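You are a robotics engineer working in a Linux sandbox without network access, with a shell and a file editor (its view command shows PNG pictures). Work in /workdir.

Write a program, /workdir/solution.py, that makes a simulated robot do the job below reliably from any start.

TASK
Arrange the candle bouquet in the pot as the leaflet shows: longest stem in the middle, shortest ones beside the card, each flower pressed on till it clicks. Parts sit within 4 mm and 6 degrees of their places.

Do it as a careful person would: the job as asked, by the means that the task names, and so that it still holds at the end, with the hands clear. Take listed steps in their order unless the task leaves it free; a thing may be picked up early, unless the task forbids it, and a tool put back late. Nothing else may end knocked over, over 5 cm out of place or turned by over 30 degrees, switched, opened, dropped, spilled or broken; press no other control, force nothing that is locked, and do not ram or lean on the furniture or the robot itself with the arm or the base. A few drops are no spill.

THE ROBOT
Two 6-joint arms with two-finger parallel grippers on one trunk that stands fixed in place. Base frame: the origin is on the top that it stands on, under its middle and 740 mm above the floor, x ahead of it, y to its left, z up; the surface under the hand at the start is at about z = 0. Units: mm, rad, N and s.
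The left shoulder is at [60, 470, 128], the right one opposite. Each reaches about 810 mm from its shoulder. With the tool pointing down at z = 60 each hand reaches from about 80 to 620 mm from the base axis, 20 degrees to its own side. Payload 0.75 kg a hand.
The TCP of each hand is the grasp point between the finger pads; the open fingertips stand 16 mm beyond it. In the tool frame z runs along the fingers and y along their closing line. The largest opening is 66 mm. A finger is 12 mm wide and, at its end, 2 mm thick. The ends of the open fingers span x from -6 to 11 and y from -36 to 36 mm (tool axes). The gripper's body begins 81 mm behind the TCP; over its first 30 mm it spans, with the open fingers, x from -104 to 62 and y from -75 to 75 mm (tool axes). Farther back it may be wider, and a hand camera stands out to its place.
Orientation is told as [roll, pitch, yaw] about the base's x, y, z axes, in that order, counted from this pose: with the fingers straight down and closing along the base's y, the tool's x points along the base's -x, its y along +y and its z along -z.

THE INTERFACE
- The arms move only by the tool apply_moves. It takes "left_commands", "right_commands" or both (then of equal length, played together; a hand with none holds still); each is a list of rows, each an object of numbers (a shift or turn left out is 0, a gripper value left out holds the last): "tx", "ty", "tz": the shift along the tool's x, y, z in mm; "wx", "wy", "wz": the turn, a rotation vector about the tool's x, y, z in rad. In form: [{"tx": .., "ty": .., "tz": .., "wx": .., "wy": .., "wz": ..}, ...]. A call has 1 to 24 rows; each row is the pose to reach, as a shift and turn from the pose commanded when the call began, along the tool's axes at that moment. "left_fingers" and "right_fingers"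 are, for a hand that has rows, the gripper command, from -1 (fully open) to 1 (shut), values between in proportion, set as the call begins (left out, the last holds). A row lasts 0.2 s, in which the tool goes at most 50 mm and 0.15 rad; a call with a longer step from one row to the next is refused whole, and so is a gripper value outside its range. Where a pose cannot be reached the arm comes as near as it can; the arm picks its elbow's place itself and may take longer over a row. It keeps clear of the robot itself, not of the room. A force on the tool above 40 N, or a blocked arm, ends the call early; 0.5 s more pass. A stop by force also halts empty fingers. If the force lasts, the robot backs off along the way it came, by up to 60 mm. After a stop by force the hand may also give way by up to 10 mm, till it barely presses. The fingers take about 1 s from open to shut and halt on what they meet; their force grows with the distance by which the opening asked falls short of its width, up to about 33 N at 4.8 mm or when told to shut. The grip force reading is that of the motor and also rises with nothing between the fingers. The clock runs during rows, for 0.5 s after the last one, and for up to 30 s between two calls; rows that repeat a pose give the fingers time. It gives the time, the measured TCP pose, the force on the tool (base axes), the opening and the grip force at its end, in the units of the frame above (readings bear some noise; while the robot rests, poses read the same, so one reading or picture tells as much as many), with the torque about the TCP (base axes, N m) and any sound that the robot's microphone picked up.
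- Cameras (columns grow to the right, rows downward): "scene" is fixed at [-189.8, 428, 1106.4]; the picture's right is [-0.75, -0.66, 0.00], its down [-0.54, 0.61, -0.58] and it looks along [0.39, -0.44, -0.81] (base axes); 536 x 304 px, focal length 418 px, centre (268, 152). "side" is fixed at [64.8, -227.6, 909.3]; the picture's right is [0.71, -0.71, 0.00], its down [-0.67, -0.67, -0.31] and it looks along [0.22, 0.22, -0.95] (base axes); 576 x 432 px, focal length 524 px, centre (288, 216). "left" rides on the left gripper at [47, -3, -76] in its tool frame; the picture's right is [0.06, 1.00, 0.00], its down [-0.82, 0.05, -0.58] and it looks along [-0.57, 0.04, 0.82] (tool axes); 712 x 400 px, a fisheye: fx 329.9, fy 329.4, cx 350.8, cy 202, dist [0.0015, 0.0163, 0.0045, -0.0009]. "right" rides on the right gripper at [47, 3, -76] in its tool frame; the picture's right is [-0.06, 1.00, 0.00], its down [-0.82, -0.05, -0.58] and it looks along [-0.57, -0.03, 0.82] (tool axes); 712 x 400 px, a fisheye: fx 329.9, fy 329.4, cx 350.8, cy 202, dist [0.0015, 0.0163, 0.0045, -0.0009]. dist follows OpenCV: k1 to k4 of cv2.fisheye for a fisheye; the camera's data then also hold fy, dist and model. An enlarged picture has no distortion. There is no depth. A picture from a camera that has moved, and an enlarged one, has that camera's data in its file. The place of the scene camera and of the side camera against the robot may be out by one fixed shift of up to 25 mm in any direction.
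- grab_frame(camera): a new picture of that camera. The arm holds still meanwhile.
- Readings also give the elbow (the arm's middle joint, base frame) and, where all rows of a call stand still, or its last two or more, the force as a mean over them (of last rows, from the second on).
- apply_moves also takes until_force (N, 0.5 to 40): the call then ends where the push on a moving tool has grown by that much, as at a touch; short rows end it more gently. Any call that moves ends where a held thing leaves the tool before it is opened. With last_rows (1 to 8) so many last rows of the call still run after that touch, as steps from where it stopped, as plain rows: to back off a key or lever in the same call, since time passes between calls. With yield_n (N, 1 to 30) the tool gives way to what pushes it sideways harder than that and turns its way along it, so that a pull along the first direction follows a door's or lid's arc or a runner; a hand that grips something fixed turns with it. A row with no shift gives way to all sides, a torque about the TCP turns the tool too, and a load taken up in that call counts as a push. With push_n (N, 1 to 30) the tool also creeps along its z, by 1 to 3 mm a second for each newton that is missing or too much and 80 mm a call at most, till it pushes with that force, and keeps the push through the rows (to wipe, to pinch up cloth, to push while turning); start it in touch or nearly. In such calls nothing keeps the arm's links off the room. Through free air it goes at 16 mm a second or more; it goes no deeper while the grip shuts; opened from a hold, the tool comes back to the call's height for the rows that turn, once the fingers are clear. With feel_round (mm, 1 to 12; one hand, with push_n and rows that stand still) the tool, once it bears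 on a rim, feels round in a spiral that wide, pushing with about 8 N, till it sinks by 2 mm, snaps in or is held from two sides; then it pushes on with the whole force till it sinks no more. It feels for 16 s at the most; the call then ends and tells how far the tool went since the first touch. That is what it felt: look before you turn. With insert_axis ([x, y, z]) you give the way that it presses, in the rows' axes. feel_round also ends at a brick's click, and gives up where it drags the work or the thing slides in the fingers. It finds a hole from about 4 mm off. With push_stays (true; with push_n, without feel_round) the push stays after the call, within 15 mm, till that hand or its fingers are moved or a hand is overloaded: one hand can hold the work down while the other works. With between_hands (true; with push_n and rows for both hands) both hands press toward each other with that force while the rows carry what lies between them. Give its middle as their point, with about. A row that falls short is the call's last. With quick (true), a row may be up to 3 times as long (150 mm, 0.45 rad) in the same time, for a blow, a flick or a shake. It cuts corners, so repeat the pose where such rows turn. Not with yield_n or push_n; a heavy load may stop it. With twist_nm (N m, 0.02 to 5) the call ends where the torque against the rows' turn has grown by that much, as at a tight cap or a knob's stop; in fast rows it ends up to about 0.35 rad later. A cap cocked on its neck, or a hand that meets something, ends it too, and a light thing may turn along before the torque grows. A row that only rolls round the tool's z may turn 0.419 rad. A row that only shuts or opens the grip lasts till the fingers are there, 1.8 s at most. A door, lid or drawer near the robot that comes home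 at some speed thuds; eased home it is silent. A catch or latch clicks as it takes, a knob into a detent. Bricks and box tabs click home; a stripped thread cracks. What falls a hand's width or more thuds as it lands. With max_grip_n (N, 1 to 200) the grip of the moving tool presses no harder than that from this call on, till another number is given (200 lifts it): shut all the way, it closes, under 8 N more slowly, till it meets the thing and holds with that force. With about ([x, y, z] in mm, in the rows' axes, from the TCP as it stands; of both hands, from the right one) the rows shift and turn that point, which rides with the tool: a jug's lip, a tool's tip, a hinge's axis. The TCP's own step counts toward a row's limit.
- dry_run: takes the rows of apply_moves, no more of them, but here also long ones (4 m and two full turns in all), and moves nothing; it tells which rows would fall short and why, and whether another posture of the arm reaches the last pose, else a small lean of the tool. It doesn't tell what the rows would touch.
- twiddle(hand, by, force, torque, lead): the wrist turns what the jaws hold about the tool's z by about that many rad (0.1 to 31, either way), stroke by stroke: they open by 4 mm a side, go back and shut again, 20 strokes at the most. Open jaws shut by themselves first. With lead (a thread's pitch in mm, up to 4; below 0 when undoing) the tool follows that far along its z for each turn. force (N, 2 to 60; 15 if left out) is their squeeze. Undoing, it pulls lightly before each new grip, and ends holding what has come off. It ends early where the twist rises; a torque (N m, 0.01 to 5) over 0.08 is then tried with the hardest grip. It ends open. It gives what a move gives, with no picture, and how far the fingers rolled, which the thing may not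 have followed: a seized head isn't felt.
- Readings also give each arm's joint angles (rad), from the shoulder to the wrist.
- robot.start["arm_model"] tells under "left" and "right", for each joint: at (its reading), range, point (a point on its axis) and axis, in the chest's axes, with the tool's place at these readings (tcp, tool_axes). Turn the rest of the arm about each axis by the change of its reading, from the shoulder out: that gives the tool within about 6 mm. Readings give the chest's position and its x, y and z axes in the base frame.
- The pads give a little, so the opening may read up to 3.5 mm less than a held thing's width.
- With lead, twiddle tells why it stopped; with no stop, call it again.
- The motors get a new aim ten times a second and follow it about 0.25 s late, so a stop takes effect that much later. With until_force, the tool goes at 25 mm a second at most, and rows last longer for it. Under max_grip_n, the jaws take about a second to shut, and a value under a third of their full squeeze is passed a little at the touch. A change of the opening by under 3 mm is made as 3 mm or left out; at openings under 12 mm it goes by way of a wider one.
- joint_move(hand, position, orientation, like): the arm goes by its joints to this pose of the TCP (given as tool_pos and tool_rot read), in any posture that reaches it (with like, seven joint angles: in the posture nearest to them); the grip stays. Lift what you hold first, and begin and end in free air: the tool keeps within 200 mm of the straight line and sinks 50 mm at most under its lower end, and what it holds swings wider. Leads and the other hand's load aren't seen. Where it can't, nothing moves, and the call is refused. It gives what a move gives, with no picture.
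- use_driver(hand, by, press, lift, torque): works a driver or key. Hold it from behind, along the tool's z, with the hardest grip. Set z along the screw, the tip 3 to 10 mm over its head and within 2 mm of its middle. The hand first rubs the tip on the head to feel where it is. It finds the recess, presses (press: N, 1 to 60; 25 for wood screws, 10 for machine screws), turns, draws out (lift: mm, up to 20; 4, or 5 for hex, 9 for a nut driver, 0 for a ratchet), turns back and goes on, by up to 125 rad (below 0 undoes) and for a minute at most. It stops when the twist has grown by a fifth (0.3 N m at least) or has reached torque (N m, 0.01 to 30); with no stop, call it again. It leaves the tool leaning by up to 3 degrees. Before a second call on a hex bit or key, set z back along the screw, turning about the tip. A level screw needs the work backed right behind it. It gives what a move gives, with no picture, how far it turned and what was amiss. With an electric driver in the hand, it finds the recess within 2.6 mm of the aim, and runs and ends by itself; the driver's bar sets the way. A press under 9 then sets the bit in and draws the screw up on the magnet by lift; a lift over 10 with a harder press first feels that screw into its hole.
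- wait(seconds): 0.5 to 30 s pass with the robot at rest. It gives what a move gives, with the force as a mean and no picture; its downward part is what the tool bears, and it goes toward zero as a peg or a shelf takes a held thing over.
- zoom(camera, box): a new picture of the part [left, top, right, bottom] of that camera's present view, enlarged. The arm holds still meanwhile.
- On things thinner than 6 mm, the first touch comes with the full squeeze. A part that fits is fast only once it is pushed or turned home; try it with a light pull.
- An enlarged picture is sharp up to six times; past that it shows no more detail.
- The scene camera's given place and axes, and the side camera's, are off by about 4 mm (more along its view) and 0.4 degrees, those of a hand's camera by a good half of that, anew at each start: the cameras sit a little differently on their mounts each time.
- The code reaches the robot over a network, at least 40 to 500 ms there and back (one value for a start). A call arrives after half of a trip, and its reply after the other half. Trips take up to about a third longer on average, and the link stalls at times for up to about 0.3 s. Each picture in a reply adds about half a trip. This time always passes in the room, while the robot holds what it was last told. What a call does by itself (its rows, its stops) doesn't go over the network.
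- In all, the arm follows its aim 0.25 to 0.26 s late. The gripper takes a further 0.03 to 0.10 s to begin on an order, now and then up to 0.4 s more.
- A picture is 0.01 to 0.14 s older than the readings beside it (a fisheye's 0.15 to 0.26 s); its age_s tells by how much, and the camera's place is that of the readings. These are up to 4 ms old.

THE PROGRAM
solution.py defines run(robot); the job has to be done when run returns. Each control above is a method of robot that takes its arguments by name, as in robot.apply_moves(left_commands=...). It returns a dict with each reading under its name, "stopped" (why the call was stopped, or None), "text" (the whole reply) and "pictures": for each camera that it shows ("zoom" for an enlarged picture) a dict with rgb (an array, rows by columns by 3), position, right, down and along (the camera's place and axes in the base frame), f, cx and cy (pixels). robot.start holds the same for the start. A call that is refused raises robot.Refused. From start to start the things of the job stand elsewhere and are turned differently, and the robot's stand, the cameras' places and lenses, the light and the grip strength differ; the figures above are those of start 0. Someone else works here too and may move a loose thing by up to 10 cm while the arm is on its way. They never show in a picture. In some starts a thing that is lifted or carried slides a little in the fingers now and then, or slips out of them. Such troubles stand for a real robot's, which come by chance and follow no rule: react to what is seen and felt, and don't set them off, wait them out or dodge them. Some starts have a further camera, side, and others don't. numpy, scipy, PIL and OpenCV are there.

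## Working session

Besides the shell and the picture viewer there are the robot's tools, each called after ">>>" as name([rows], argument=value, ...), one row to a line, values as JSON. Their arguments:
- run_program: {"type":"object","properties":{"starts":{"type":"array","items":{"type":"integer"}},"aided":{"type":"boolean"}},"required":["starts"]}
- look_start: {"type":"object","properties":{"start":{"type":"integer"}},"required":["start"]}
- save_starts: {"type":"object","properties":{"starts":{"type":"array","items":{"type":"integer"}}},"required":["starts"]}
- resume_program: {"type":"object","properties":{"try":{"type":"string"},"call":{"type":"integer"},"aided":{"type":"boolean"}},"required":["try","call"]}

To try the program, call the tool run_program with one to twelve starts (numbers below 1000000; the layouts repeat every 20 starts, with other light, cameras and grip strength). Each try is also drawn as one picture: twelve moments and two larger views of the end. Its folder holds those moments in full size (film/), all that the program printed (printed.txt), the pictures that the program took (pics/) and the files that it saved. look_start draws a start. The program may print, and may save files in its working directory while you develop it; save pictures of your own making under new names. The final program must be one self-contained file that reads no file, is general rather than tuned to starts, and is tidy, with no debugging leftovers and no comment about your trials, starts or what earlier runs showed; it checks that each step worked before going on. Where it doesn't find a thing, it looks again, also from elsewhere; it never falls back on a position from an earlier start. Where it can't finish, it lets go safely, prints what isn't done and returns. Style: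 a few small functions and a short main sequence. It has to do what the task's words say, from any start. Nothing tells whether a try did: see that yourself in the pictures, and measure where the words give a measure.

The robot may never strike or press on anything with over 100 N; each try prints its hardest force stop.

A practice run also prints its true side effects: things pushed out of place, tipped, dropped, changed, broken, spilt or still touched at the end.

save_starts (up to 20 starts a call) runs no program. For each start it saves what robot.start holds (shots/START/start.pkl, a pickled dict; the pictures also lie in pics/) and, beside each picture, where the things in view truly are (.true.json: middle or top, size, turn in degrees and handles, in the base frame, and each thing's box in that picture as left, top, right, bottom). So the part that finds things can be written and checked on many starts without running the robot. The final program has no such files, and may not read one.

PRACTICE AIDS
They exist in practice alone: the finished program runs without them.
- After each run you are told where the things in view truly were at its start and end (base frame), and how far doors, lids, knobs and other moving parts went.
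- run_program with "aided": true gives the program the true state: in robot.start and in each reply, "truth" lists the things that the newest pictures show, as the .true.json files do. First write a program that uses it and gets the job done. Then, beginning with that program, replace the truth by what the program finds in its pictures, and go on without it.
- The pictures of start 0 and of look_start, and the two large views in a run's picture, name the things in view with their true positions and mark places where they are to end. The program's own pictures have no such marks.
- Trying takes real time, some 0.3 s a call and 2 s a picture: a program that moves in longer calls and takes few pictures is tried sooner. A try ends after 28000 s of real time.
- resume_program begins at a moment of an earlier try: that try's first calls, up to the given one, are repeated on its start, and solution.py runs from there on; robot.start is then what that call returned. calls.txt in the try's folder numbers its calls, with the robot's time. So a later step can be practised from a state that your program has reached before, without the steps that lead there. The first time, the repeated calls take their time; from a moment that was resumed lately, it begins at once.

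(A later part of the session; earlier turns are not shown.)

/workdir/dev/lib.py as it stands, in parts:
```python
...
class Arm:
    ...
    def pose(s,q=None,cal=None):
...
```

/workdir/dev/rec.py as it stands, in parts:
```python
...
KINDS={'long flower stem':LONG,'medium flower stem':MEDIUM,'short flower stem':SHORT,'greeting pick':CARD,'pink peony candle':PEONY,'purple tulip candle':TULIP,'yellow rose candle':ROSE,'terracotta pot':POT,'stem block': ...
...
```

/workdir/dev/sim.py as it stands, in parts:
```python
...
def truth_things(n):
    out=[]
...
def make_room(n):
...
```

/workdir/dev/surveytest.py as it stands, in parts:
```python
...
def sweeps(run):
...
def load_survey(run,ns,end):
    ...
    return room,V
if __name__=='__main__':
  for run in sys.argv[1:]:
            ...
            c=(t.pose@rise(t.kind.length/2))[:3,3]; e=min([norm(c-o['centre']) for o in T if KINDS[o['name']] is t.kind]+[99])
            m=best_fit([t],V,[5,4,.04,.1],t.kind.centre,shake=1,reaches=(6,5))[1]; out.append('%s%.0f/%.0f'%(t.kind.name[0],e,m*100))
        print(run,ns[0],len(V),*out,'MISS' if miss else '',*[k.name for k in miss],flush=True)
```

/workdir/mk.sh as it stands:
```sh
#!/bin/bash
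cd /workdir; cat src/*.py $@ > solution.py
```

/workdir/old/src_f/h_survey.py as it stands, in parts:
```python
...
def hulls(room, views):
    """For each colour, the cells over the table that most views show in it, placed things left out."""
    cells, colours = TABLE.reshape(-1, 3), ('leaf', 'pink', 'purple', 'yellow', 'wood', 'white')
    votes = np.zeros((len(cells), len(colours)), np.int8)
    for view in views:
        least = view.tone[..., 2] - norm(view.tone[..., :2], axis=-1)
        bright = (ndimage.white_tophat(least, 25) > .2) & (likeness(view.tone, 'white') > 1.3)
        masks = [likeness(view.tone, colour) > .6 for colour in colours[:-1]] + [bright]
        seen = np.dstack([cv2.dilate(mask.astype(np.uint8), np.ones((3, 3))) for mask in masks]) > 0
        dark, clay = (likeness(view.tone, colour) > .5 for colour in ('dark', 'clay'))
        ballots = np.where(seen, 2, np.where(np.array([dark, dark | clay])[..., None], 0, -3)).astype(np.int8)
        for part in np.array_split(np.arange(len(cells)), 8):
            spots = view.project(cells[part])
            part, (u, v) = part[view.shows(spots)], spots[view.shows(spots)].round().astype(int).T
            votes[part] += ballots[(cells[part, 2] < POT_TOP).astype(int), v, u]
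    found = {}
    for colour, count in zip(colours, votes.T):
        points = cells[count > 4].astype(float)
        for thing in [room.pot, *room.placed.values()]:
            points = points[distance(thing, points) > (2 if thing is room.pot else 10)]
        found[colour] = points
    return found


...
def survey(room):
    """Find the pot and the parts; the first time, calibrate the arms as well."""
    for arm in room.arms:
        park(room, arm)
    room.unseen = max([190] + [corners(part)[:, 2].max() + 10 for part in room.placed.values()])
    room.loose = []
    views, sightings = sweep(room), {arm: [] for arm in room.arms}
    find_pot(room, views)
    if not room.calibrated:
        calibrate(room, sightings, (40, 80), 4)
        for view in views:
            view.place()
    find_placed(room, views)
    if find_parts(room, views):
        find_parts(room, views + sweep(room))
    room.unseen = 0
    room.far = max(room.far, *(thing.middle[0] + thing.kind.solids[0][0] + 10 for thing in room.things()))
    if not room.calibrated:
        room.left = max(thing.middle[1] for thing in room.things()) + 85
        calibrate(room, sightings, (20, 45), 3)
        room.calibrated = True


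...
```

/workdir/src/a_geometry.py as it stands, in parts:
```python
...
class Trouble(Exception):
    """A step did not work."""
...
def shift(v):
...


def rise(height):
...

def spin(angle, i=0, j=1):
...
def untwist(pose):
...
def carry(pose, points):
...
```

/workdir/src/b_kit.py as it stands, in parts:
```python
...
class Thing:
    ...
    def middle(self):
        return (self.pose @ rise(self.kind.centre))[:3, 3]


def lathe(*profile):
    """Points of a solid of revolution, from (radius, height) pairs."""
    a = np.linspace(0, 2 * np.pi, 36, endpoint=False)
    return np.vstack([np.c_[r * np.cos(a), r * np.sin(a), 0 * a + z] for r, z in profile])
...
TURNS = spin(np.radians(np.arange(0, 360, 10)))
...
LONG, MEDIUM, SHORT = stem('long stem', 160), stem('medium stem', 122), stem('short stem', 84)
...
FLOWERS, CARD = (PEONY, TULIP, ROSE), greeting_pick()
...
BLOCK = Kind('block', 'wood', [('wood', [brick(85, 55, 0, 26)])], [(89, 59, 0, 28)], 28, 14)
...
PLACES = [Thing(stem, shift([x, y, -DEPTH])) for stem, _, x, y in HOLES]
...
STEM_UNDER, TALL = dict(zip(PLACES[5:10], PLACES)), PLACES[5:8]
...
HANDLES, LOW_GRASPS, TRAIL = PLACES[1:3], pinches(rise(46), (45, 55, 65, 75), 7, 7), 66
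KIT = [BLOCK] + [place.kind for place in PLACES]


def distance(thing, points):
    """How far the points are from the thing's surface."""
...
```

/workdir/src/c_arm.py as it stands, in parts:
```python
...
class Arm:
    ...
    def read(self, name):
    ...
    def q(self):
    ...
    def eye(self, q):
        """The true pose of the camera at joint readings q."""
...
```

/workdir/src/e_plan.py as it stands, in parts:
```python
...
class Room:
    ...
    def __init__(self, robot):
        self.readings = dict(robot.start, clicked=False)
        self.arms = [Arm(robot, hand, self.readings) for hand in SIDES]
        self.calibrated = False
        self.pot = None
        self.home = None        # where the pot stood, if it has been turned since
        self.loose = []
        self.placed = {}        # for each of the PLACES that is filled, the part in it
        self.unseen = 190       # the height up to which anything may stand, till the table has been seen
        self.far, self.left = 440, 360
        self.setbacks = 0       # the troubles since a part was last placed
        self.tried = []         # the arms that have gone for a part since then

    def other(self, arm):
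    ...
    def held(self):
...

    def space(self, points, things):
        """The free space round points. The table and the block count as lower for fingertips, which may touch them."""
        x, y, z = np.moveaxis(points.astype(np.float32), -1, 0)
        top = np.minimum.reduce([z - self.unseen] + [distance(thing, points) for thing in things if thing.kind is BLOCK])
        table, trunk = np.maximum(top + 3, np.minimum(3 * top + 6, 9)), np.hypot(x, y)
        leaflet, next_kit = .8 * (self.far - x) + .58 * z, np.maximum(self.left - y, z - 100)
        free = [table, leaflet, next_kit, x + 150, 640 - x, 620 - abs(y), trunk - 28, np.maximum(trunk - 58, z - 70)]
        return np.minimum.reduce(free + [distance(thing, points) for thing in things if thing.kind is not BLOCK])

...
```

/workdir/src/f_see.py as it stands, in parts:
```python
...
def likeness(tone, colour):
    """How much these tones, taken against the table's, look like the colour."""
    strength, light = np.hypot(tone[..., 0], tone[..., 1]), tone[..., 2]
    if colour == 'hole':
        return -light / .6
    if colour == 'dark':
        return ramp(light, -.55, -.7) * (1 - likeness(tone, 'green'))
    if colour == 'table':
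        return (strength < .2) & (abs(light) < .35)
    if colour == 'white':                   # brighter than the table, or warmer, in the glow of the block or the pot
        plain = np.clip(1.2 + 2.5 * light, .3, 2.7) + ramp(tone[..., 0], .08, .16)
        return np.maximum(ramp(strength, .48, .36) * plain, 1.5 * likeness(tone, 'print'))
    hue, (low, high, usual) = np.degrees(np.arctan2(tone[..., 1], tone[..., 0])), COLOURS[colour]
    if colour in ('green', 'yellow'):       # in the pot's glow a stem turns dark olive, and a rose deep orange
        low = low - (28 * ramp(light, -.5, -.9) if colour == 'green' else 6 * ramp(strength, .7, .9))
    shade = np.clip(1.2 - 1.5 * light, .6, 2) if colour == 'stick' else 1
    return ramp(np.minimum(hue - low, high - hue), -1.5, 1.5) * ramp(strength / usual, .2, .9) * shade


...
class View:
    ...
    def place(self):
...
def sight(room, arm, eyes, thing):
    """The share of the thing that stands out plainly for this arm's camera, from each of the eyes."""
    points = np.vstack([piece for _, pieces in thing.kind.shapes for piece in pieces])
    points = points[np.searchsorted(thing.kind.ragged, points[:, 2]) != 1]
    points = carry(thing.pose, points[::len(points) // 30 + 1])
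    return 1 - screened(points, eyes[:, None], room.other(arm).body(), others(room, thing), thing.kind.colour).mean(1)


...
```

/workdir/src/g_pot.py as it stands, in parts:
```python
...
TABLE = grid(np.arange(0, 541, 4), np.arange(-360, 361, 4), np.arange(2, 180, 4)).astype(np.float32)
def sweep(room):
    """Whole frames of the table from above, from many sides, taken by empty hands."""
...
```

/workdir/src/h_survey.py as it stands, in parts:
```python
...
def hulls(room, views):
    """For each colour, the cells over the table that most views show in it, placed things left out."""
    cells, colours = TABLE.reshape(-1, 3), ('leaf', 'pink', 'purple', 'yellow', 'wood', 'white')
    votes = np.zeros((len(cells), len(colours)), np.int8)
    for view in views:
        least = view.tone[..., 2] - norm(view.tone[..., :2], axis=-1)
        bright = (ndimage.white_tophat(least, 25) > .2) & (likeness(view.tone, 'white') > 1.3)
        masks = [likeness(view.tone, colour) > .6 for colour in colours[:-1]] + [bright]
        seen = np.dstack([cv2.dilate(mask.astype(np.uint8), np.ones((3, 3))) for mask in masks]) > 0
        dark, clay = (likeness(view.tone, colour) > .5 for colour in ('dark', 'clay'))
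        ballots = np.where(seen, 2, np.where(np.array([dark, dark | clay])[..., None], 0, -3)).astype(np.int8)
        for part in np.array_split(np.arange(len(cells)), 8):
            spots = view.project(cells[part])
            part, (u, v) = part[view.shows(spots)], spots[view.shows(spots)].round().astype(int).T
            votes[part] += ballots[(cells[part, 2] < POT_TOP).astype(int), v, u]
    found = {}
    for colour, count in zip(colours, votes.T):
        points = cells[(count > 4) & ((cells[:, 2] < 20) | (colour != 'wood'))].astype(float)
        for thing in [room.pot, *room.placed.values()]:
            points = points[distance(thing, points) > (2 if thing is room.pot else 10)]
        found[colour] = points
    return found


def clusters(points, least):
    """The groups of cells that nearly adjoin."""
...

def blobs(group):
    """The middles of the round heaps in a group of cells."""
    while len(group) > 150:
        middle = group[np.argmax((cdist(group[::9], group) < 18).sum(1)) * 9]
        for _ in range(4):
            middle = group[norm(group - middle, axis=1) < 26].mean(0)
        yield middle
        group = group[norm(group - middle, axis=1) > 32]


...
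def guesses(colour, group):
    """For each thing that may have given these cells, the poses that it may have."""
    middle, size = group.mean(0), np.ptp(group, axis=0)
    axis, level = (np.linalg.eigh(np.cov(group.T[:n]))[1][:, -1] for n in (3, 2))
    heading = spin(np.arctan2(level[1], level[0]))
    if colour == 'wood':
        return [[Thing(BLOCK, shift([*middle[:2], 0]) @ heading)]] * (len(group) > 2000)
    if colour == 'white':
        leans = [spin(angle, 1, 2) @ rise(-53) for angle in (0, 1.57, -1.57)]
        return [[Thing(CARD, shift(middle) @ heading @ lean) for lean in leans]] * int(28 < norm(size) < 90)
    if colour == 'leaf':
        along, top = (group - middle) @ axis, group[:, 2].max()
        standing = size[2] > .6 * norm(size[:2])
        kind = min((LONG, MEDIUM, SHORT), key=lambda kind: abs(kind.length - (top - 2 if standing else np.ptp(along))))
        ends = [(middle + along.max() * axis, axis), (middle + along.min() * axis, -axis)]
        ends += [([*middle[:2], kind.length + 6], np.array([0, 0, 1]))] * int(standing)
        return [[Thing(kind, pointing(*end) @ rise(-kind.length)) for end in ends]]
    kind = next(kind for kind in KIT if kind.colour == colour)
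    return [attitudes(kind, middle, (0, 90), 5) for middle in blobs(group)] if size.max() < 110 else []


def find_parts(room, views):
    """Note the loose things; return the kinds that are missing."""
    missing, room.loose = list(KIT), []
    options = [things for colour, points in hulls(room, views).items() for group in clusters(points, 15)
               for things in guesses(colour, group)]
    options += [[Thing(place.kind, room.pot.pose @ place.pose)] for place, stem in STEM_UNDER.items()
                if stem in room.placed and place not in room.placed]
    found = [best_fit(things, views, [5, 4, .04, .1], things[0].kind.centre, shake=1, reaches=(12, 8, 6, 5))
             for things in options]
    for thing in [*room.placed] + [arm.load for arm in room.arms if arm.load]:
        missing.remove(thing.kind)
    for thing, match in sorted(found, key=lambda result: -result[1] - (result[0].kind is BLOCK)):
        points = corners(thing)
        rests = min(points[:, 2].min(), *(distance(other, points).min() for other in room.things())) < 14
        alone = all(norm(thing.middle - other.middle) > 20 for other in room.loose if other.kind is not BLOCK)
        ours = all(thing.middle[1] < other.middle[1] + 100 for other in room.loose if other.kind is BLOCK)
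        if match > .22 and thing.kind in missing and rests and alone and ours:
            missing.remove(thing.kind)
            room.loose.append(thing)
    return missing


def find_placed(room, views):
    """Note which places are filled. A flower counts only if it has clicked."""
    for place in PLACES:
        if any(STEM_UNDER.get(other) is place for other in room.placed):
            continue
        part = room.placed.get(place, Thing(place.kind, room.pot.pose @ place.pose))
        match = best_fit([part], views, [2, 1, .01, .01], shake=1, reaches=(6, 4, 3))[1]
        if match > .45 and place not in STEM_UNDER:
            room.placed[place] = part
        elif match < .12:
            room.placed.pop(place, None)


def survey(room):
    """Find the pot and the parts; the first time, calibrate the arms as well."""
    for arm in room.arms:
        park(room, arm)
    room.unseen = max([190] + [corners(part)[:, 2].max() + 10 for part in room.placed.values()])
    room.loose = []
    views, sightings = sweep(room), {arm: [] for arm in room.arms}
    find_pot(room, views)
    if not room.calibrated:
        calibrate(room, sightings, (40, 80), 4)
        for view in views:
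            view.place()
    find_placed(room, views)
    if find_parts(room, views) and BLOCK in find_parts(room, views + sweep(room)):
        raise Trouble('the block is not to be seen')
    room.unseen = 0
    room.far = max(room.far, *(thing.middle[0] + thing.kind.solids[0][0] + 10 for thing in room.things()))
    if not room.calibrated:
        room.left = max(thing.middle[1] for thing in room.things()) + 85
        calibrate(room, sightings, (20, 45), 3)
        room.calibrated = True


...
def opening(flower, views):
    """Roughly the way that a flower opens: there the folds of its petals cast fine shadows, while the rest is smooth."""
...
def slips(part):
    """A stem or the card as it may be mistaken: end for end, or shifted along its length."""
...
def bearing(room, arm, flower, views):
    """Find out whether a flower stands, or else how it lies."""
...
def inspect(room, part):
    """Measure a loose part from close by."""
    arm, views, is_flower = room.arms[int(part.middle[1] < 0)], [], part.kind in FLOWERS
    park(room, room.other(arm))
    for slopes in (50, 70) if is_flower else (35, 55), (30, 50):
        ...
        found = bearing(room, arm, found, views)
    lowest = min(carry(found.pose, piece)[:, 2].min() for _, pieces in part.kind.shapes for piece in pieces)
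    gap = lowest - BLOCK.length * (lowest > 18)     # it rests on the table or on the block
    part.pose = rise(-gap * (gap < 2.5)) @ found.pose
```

View /tmp/m.png

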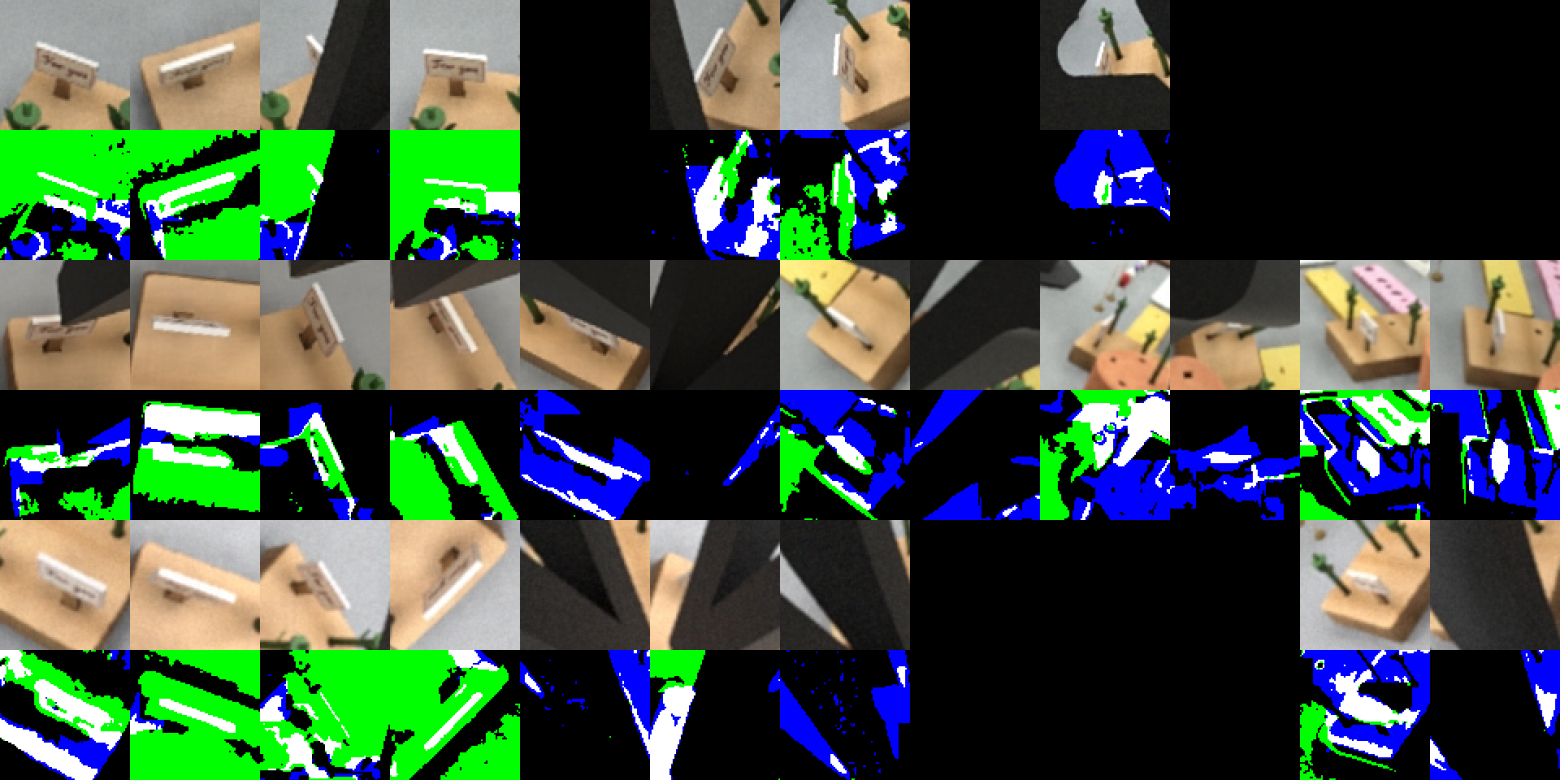

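```bash
cd /workdir && cat > /tmp/seat.py <<'E'
exec(open('/workdir/dev/sim.py').read())
for n in range(0,20):
    room=make_room(n); b=[t for t in room.loose if t.kind is BLOCK][0]
    print(n,*['%s(%.0f,%.0f,%.0f)'%(t.kind.name[0],*(inv(b.pose)@t.pose)[:3,3])+(' y%.0f'%np.degrees(untwist(inv(b.pose)@t.pose)[5]) if t.kind is CARD else '') for t in sorted(room.loose,key=lambda t:(t.kind.name,(inv(b.pose)@t.pose)[0,3])) if t.kind in(LONG,MEDIUM,SHORT,CARD)])
E
python /tmp/seat.py
```

```text
0 g(-61,-29,6) y-90 l(60,31,6) m(-1,28,6) m(60,-28,6) s(-61,27,6) s(-0,-28,6)
1 g(-61,-27,6) y-90 l(60,31,6) m(-0,28,6) m(60,-28,6) s(-60,29,6) s(-0,-27,6)
2 g(-60,-29,6) y-90 l(60,30,6) m(-0,28,6) m(60,-28,6) s(-60,27,6) s(0,-28,6)
3 g(-60,-28,6) y-90 l(60,31,6) m(-0,28,6) m(60,-27,6) s(-60,27,6) s(0,-28,6)
4 g(-60,-28,6) y-90 l(60,31,6) m(0,28,6) m(60,-27,6) s(-60,27,6) s(1,-28,6)
5 g(-59,-29,6) y-90 l(60,31,6) m(-0,28,6) m(60,-28,6) s(-60,27,6) s(0,-29,6)
6 g(-60,-28,6) y-90 l(60,30,6) m(1,28,6) m(60,-28,6) s(-59,28,6) s(0,-28,6)
7 g(-60,-29,6) y-90 l(60,30,6) m(-0,28,6) m(60,-28,6) s(-60,27,6) s(0,-28,6)
8 g(-60,-29,6) y-90 l(60,30,6) m(0,28,6) m(60,-28,6) s(-60,27,6) s(0,-28,6)
9 g(-60,-28,6) y-90 l(60,29,6) m(0,28,6) m(60,-29,6) s(-59,28,6) s(-0,-29,6)
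10 g(-60,-28,6) y-90 l(61,31,6) m(0,28,6) m(60,-28,6) s(-60,28,6) s(1,-28,6)
11 g(-60,-28,6) y-90 l(60,31,6) m(-0,28,6) m(61,-28,6) s(-59,28,6) s(0,-28,6)
12 g(-60,-28,6) y-90 l(59,31,6) m(-0,28,6) m(60,-28,6) s(-60,28,6) s(0,-28,6)
13 g(-60,-28,6) y-90 l(60,30,6) m(0,28,6) m(60,-29,6) s(-59,29,6) s(-0,-28,6)
14 g(-60,-28,6) y-90 l(60,30,6) m(-0,27,6) m(59,-29,6) s(-60,28,6) s(-1,-28,6)
15 g(-60,-28,6) y-90 l(60,31,6) m(-0,28,6) m(60,-27,6) s(-60,28,6) s(0,-28,6)
16 g(-60,-28,6) y-90 l(60,30,6) m(1,28,6) m(60,-28,6) s(-60,28,6) s(0,-28,6)
17 g(-59,-28,6) y-90 l(60,31,6) m(-0,28,6) m(60,-27,6) s(-59,27,6) s(0,-28,6)
18 g(-60,-28,6) y-90 l(60,30,6) m(0,28,6) m(60,-29,6) s(-60,28,6) s(0,-28,6)
19 g(-60,-28,6) y-90 l(60,31,6) m(-0,28,6) m(60,-27,6) s(-60,28,6) s(0,-27,6)
```

```bash
cd /workdir && python - <<'E'
def sub(f,a,b):
    s=open(f).read(); assert s.count(a)==1,(f,a,s.count(a)); open(f,'w').write(s.replace(a,b))
sub('src/b_kit.py',"KIT = [BLOCK] + [place.kind for place in PLACES]\n","""# The parts as the kit holds them, in the block's axes.
SEATS = [Thing(kind, shift([x, y, 6]) @ spin(np.pi / 2)) for kind, x, y in
         [(LONG, 60, 30), (MEDIUM, 0, 28), (MEDIUM, 60, -28), (SHORT, -60, 28), (SHORT, 0, -28), (CARD, -60, -28)]]
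""")
sub('src/b_kit.py','''        return (self.pose @ rise(self.kind.centre))[:3, 3]
''','''        return (self.pose @ rise(self.kind.centre))[:3, 3]

    @property
    def points(self):
        return carry(self.pose, np.vstack([piece for _, pieces in self.kind.shapes for piece in pieces]))
''')
sub('src/f_see.py','''    points = np.vstack([piece for _, pieces in thing.kind.shapes for piece in pieces])
    points = points[np.searchsorted(thing.kind.ragged, points[:, 2]) != 1]
    points = carry(thing.pose, points[::len(points) // 30 + 1])
''','''    points = thing.points[np.searchsorted(thing.kind.ragged, Thing(thing.kind, np.eye(4)).points[:, 2]) != 1]
    points = points[::len(points) // 30 + 1]
''')
f='src/h_survey.py'
sub(f,"    lowest = min(carry(found.pose, piece)[:, 2].min() for _, pieces in part.kind.shapes for piece in pieces)\n","    lowest = found.points[:, 2].min()\n")
sub(f,"""    if colour == 'wood':
        return [[Thing(BLOCK, shift([*middle[:2], 0]) @ heading)]] * (len(group) > 2000)
    if colour == 'white':
""","""    if colour == 'white':
        heading = heading_of(group)
""")
sub(f,"""    axis, level = (np.linalg.eigh(np.cov(group.T[:n]))[1][:, -1] for n in (3, 2))
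    heading = spin(np.arctan2(level[1], level[0]))
""","")
sub(f,"""        heading = heading_of(group)
        leans = [spin(angle, 1, 2) @ rise(-53) for angle in (0, 1.57, -1.57)]
        return [[Thing(CARD, shift(middle) @ heading @ lean) for lean in leans]] * int(28 < norm(size) < 90)
    if colour == 'leaf':
""","""        leans = [spin(angle, 1, 2) @ rise(-53) for angle in (0, 1.57, -1.57)]
        return [[Thing(CARD, shift(middle) @ heading_of(group) @ lean) for lean in leans]] * int(28 < norm(size) < 90)
    if colour == 'leaf':
        axis = main_axis(group)
""")
sub(f,"kind = next(kind for kind in KIT if kind.colour == colour)","kind = next(kind for kind in FLOWERS if kind.colour == colour)")
sub(f,"def blobs(group):",'''def main_axis(points):
    return np.linalg.eigh(np.cov(points.T))[1][:, -1]


def heading_of(points):
    """The turn that lays x along the points, as seen from above."""
    return spin(np.arctan2(*main_axis(points[:, :2])[::-1]))


def blobs(group):''')
s=open(f).read(); a=s.index('def find_parts('); b=s.index('def find_placed(')
s=s[:a]+'''def find_block(cells, views):
    for group in clusters(cells[cells[:, 2] < 20], 2000):
        guess = Thing(BLOCK, shift(group.mean(0) * [1, 1, 0]) @ heading_of(group))
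        block, match = best_fit([guess], views, [8, .01, 1e-4, .1], shake=1, reaches=(12, 8, 6, 5))
        if match > .3:
            return block
    raise Trouble('the block is not to be seen')


def plausible(room, thing):
    """Whether a part may be there: it rests on something, and is not where another has been found."""
    points, (block, *parts) = thing.points, room.loose
    gap = min(points[:, 2].min(), *(distance(other, points).min() for other in room.things()))
    alone = all(distance(other, thing.middle) > (8 if other.kind.colour == thing.kind.colour else -8) for other in parts)
    return gap < 10 and points[:, 2].min() > -14 and alone and thing.middle[1] < block.middle[1] + 100


def find_parts(room, views):
    """Note the block and the loose parts; return the kinds that are missing."""
    room.loose, cells = [], hulls(room, views)
    room.loose = [block := find_block(cells.pop('wood'), views)]
    groups = [(colour, group) for colour, points in cells.items() for group in clusters(points, 15)]
    if len(fallen := cells['leaf'][cells['leaf'][:, 2] < 20]) > 15:     # the pot may hide the middle of a lying stem
        groups.append(('leaf', fallen))
    options = [things for colour, group in groups for things in guesses(colour, group)]
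    options += [[Thing(seat.kind, block.pose @ turn @ seat.pose) for turn in TURNS[::18]] for seat in SEATS]
    options += [[Thing(place.kind, room.pot.pose @ place.pose)] for place, stem in STEM_UNDER.items()
                if stem in room.placed and place not in room.placed]
    missing = [place.kind for place in PLACES if place not in room.placed]
    for load in room.held():
        missing.remove(load.kind)
    found = [best_fit(things, views, [5, 4, .04, .1], things[0].kind.centre, shake=1, reaches=(12, 8, 6, 5))
             for things in options if things[0].kind in missing]
    for thing, match in sorted(found, key=lambda result: -result[1]):
        if match > .22 and thing.kind in missing and plausible(room, thing):
            missing.remove(thing.kind)
            room.loose.append(thing)
    return missing


'''+s[b:]
open(f,'w').write(s)
sub(f,"        points = cells[(count > 4) & ((cells[:, 2] < 20) | (colour != 'wood'))].astype(float)\n","        points = cells[count > 4].astype(float)\n")
sub(f,"""    if find_parts(room, views) and BLOCK in find_parts(room, views + sweep(room)):
        raise Trouble('the block is not to be seen')
""","""    if find_parts(room, views):
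        find_parts(room, views + sweep(room))
""")
E
cat > dev/candstats.py <<'E'
exec(open('/workdir/dev/surveytest.py').read().split("if __name__")[0])
def c(t): return (t.pose@rise(t.kind.length/2))[:3,3]
OUT=[]; _b=best_fit; _h=hulls
for run in sys.argv[2:]:
  for ns,end in sweeps(run)[:4]:
    room,V=load_survey(run,ns,end); T=[]; R=[]; H={}
    for v in V: T+=[t for t in v.truth or [] if t['name'] in KINDS and not any(o['name']==t['name'] and norm(np.subtract(o['centre'],t['centre']))<5 for o in T)]
    def best_fit(*a,**k): R.append(_b(*a,**k)); return R[-1]
    def hulls(*a): H.update(_h(*a)); return dict(H)
    miss=find_parts(room,V)
    for t,m in R:
        e=min([norm(c(t)-o['centre']) for o in T if KINDS[o['name']] is t.kind]+[99]); P=H.get({'green':'leaf'}.get(t.kind.colour,t.kind.colour))
        OUT.append(dict(run=run,n=ns[0],kind=t.kind.name,e=e,m=m,c=c(t),low=t.points[:,2].min(),taken=t in room.loose,cells=int((distance(t,P)<2).sum())))
    print(run,ns[0],*['%s%.0f/%.0f'%(o['kind'][0],o['e'],o['m']*100) for o in OUT[-len(R):] if o['taken'] and (o['e']>10 or o['m']<.5)],'MISS' if miss else '',*[k.name for k in miss],flush=True)
pickle.dump(OUT,open(sys.argv[1],'wb'))
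E
cd runs; A=$(ls -d 022_* 024_start4* 024_start52 020_start4 020_start18); B=$(ls -d 023_* 024_start5[467] 020_start1[15]); cd ..
(python dev/candstats.py /tmp/ca.pkl $A > /tmp/r2.txt 2>&1 &) ; python dev/candstats.py /tmp/cb.pkl $B; while pgrep -f candstats >/dev/null; do sleep 3; done; cat /tmp/r2.txt
```

```text
020_start11 5 
020_start11 123 
020_start11 503 p3/45 t7/49 
020_start11 953 
020_start15 5 
023_start26 5 
023_start28 5 
023_start31 5 
023_start31 515 
023_start31 1030 
023_start31 1183 
023_start33 5 
023_start33 678 
023_start39 5 
023_start39 510 
023_start55 5 
023_start55 981 
023_start55 1128 
024_start54 5 
024_start54 384 s5/36 
024_start54 509 s8/43 
024_start54 560 
024_start56 5 
024_start56 159 
024_start56 206 
024_start56 259 
024_start57 5 
024_start57 235 p2/44 
024_start57 635 p3/41 
024_start57 689 
020_start18 5 
020_start18 1014 g4/43 
020_start18 1093 g4/45 
020_start18 1172 g5/39 
020_start4 69 g5/48 
020_start4 374 g5/50 
020_start4 444 s5/39 g6/49 
020_start4 1129 
022_start22 5 
022_start24 5 
022_start24 328 g5/49 
022_start27 5 t10/79 
022_start35 5 
022_start35 253 p3/46 
022_start35 391 
022_start35 873 r6/39 
022_start38 5 
024_start41 5 
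024_start41 154 
024_start41 204 
024_start41 252 MISS long stem
024_start49 96 l7/49 
024_start49 247 m8/30 m8/48 s10/47 
024_start49 564 
024_start49 805 
024_start52 127 p99/69 
024_start52 361 
024_start52 487 
024_start52 536 m6/46 
```

```bash
cd /workdir && cat > /tmp/cs.py <<'E'
import pickle,numpy as np
np.set_printoptions(suppress=True,precision=0)
O=pickle.load(open('/tmp/ca.pkl','rb'))+pickle.load(open('/tmp/cb.pkl','rb'))
for k in 'peony','tulip','rose','greeting pick','long stem','medium stem','short stem':
    T=[o for o in O if o['kind']==k and o['taken'] and o['e']<=12]; q=lambda f:np.percentile([f(o) for o in T],[0,5,50,100])
    print(k,len(T),'m',q(lambda o:100*o['m']),'low',q(lambda o:o['low']),'cells',q(lambda o:o['cells']))
    F=sorted([o for o in O if o['kind']==k and o['e']>20 and o['m']>.25 and -14<o['low']<(14 if k in('peony','tulip','rose') else 35)],key=lambda o:-o['m'])
    for o in F[:7]: print('    false',o['run'],o['n'],'e%.0f m%.2f low %.0f cells %d'%(o['e'],o['m'],o['low'],o['cells']),o['c'],'TAKEN'*o['taken'])
E
python /tmp/cs.py
```

```text
peony 47 m [41. 45. 71. 94.] low [ -9.  -8.  -6. 195.] cells [   0.  939.  981. 1044.]
    false 024_start52 127 e99 m0.69 low -1 cells 155 [397. 359.  18.] TAKEN
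    false 024_start49 247 e99 m0.66 low 13 cells 453 [536.  -1.  36.] 
    false 024_start52 536 e99 m0.57 low -9 cells 185 [403. 360.  14.] 
    false 024_start57 689 e99 m0.56 low -5 cells 419 [449. 317.  14.] 
    false 024_start52 361 e99 m0.54 low 2 cells 295 [401. 352.  21.] 
    false 023_start31 515 e99 m0.53 low -1 cells 283 [397. 368.  19.] 
    false 024_start57 635 e99 m0.53 low -5 cells 427 [449. 315.  15.] 
tulip 98 m [49. 65. 79. 98.] low [-2. -2.  0.  7.] cells [462. 484. 606. 644.]
rose 102 m [39. 63. 83. 99.] low [-4. -3. -2.  2.] cells [578. 584. 615. 664.]
    false 022_start35 253 e99 m0.69 low -4 cells 663 [361. 312.  14.] 
    false 024_start41 5 e99 m0.66 low -11 cells 492 [378. 317.   8.] 
    false 023_start28 5 e99 m0.65 low -4 cells 283 [314. 363.  15.] 
    false 024_start52 487 e99 m0.65 low -5 cells 307 [332. 361.  14.] 
    false 024_start41 5 e99 m0.64 low -5 cells 608 [362. 316.  14.] 
    false 024_start49 96 e99 m0.62 low 1 cells 351 [332. 360.  19.] 
    false 024_start57 689 e99 m0.61 low -3 cells 613 [381. 313.  15.] 
greeting pick 54 m [39. 47. 58. 70.] low [-2. -0.  4.  8.] cells [ 15.  31.  92. 168.]
    false 024_start56 206 e88 m0.47 low 10 cells 3 [284.  98.  12.] 
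    false 020_start4 374 e99 m0.43 low 3 cells 15 [357. 345.  35.] 
    false 024_start52 487 e95 m0.41 low 20 cells 8 [367. 214.  24.] 
    false 024_start56 159 e97 m0.38 low 3 cells 0 [292. 101.   8.] 
    false 020_start18 5 e70 m0.37 low 10 cells 9 [390.  81.  12.] 
    false 024_start52 127 e88 m0.35 low 13 cells 13 [335. 310.  45.] 
    false 022_start35 5 e99 m0.34 low 5 cells 15 [496. -37.  37.] 
long stem 23 m [49. 55. 69. 86.] low [-3. -1.  2.  5.] cells [107. 116. 167. 214.]
medium stem 65 m [30. 53. 74. 87.] low [-5. -1.  2.  4.] cells [ 52.  92. 136. 175.]
    false 024_start57 235 e59 m0.45 low 2 cells 66 [306. 211.  63.] 
    false 024_start52 361 e58 m0.37 low 3 cells 43 [281. 298.  64.] 
    false 024_start52 487 e99 m0.33 low 3 cells 39 [341. 237.  64.] 
    false 024_start52 536 e99 m0.32 low -2 cells 25 [341. 239.  59.] 
    false 024_start52 536 e99 m0.30 low 6 cells 42 [281. 297.  67.] 
short stem 83 m [36. 50. 72. 91.] low [-4. -0.  2.  8.] cells [ 50.  67.  95. 141.]
    false 024_start41 5 e62 m0.59 low 16 cells 71 [298. 138.  58.] 
    false 023_start31 5 e99 m0.50 low 5 cells 7 [346. 350.  47.] 
    false 024_start56 5 e63 m0.46 low 15 cells 62 [320. 126.  57.] 
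    false 024_start56 206 e65 m0.44 low 3 cells 28 [321. 131.  45.] 
    false 024_start56 259 e99 m0.43 low -12 cells 112 [442. -65.   7.] 
    false 024_start56 259 e99 m0.43 low -5 cells 81 [472.   9.   3.] 
    false 023_start31 5 e68 m0.40 low 21 cells 29 [277. 284.  63.] 
```

```bash
cd /workdir && python - <<'E'
def sub(f,a,b):
    s=open(f).read(); assert s.count(a)==1,(f,a,s.count(a)); open(f,'w').write(s.replace(a,b))
f='src/h_survey.py'
s=open(f).read(); a=s.index('def plausible('); b=s.index('def find_parts(')
s=s[:a]+'''def plausible(room, thing):
    """Whether a part may be there: it rests on something, is not where something else is, and is not of the next kit."""
    points, middle, things = thing.points, thing.middle, room.things()
    gap = min(points[:, 2].min(), *(distance(other, points).min() for other in things))
    alone = all(distance(other, middle) > (8 if other.kind.colour == thing.kind.colour else -8) for other in things)
    ours = middle[1] < min(room.loose[0].middle[1] + 85, TABLE[..., 1].max() - 25)
    return gap < 10 and points[:, 2].min() > -14 and alone and ours


'''+s[b:]
open(f,'w').write(s)
sub(f,"""    room.far = max(room.far, *(thing.middle[0] + thing.kind.solids[0][0] + 10 for thing in room.things()))
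    if not room.calibrated:
""","""    room.extend([room.pot] if room.calibrated else room.things())
    if not room.calibrated:
""")
sub(f,"""    part.pose = rise(-gap * (gap < 2.5)) @ found.pose
""","""    part.pose = rise(-gap * (gap < 2.5)) @ found.pose
    room.extend([part])
""")
sub('src/e_plan.py',"""    def space(self, points, things):""",'''    def extend(self, things):
        """The leaflet stands somewhere beyond these things."""
        self.far = max(self.far, *(thing.points[:, 0].max() + 10 for thing in things))

    def space(self, points, things):''')
sub('src/e_plan.py',"""        self.far, self.left = 440, 360
""","""        self.far = 440          # the table is free of the leaflet up to this x
        self.left = 360         # and of the next kit up to this y
""")
E
cat > /tmp/leaf.py <<'E'
exec(open('/workdir/dev/sim.py').read())
for n in range(20):
    T=truth_things(n); room=make_room(n); old=max(room.far,440); room.far=440; room.extend(room.things())
    L=[t for t in T if t['name']=='leaflet']; print(n,'%.0f %.0f'%(old,room.far),[round(t['centre'][0]-96) for t in L][:1],end=' | ')
E
python /tmp/leaf.py; cd runs; A=$(ls -d 022_* 024_start4* 024_start52 020_start4 020_start18); B=$(ls -d 023_* 024_start5[467] 020_start1[15]); cd ..
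(python dev/candstats.py /tmp/ca.pkl $A > /tmp/r2.txt 2>&1 &) ; python dev/candstats.py /tmp/cb.pkl $B > /tmp/r1.txt 2>&1; while pgrep -f candstats >/dev/null; do sleep 3; done; echo; cat /tmp/r1.txt /tmp/r2.txt | awk 'NF>2'
```

```text
0 446 443 [470] | 1 497 497 [] | 2 466 466 [] | 3 440 440 [506] | 4 465 465 [] | 5 508 508 [548] | 6 463 468 [492] | 7 465 465 [] | 8 490 486 [] | 9 459 465 [491] | 10 460 460 [490] | 11 445 445 [] | 12 440 440 [] | 13 440 444 [483] | 14 442 442 [499] | 15 520 520 [548] | 16 458 458 [] | 17 520 520 [545] | 18 511 507 [527] | 19 483 487 [] | 
020_start11 503 p3/45 t7/49 
024_start54 384 s5/36 
024_start54 509 s8/43 
024_start57 235 p2/44 
024_start57 635 p3/41 
020_start18 1014 g4/43 
020_start18 1093 g4/45 
020_start18 1172 g5/39 
020_start4 69 g5/48 
020_start4 374 g5/50 
020_start4 444 s5/39 g6/49 
022_start24 328 g5/49 
022_start27 5 t10/79 
022_start35 253 p3/46 
022_start35 873 r6/39 
024_start41 252 MISS long stem
024_start49 96 l7/49 
024_start49 247 m8/30 m8/48 s10/47 
024_start52 536 m6/46 
```

```bash
cd /workdir && ./mk.sh dev/rec.py && python -c "
import ast;ast.parse(open('solution.py').read())" && python -m pyflakes solution.py 2>/dev/null | head
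```

```text
(no output)
```

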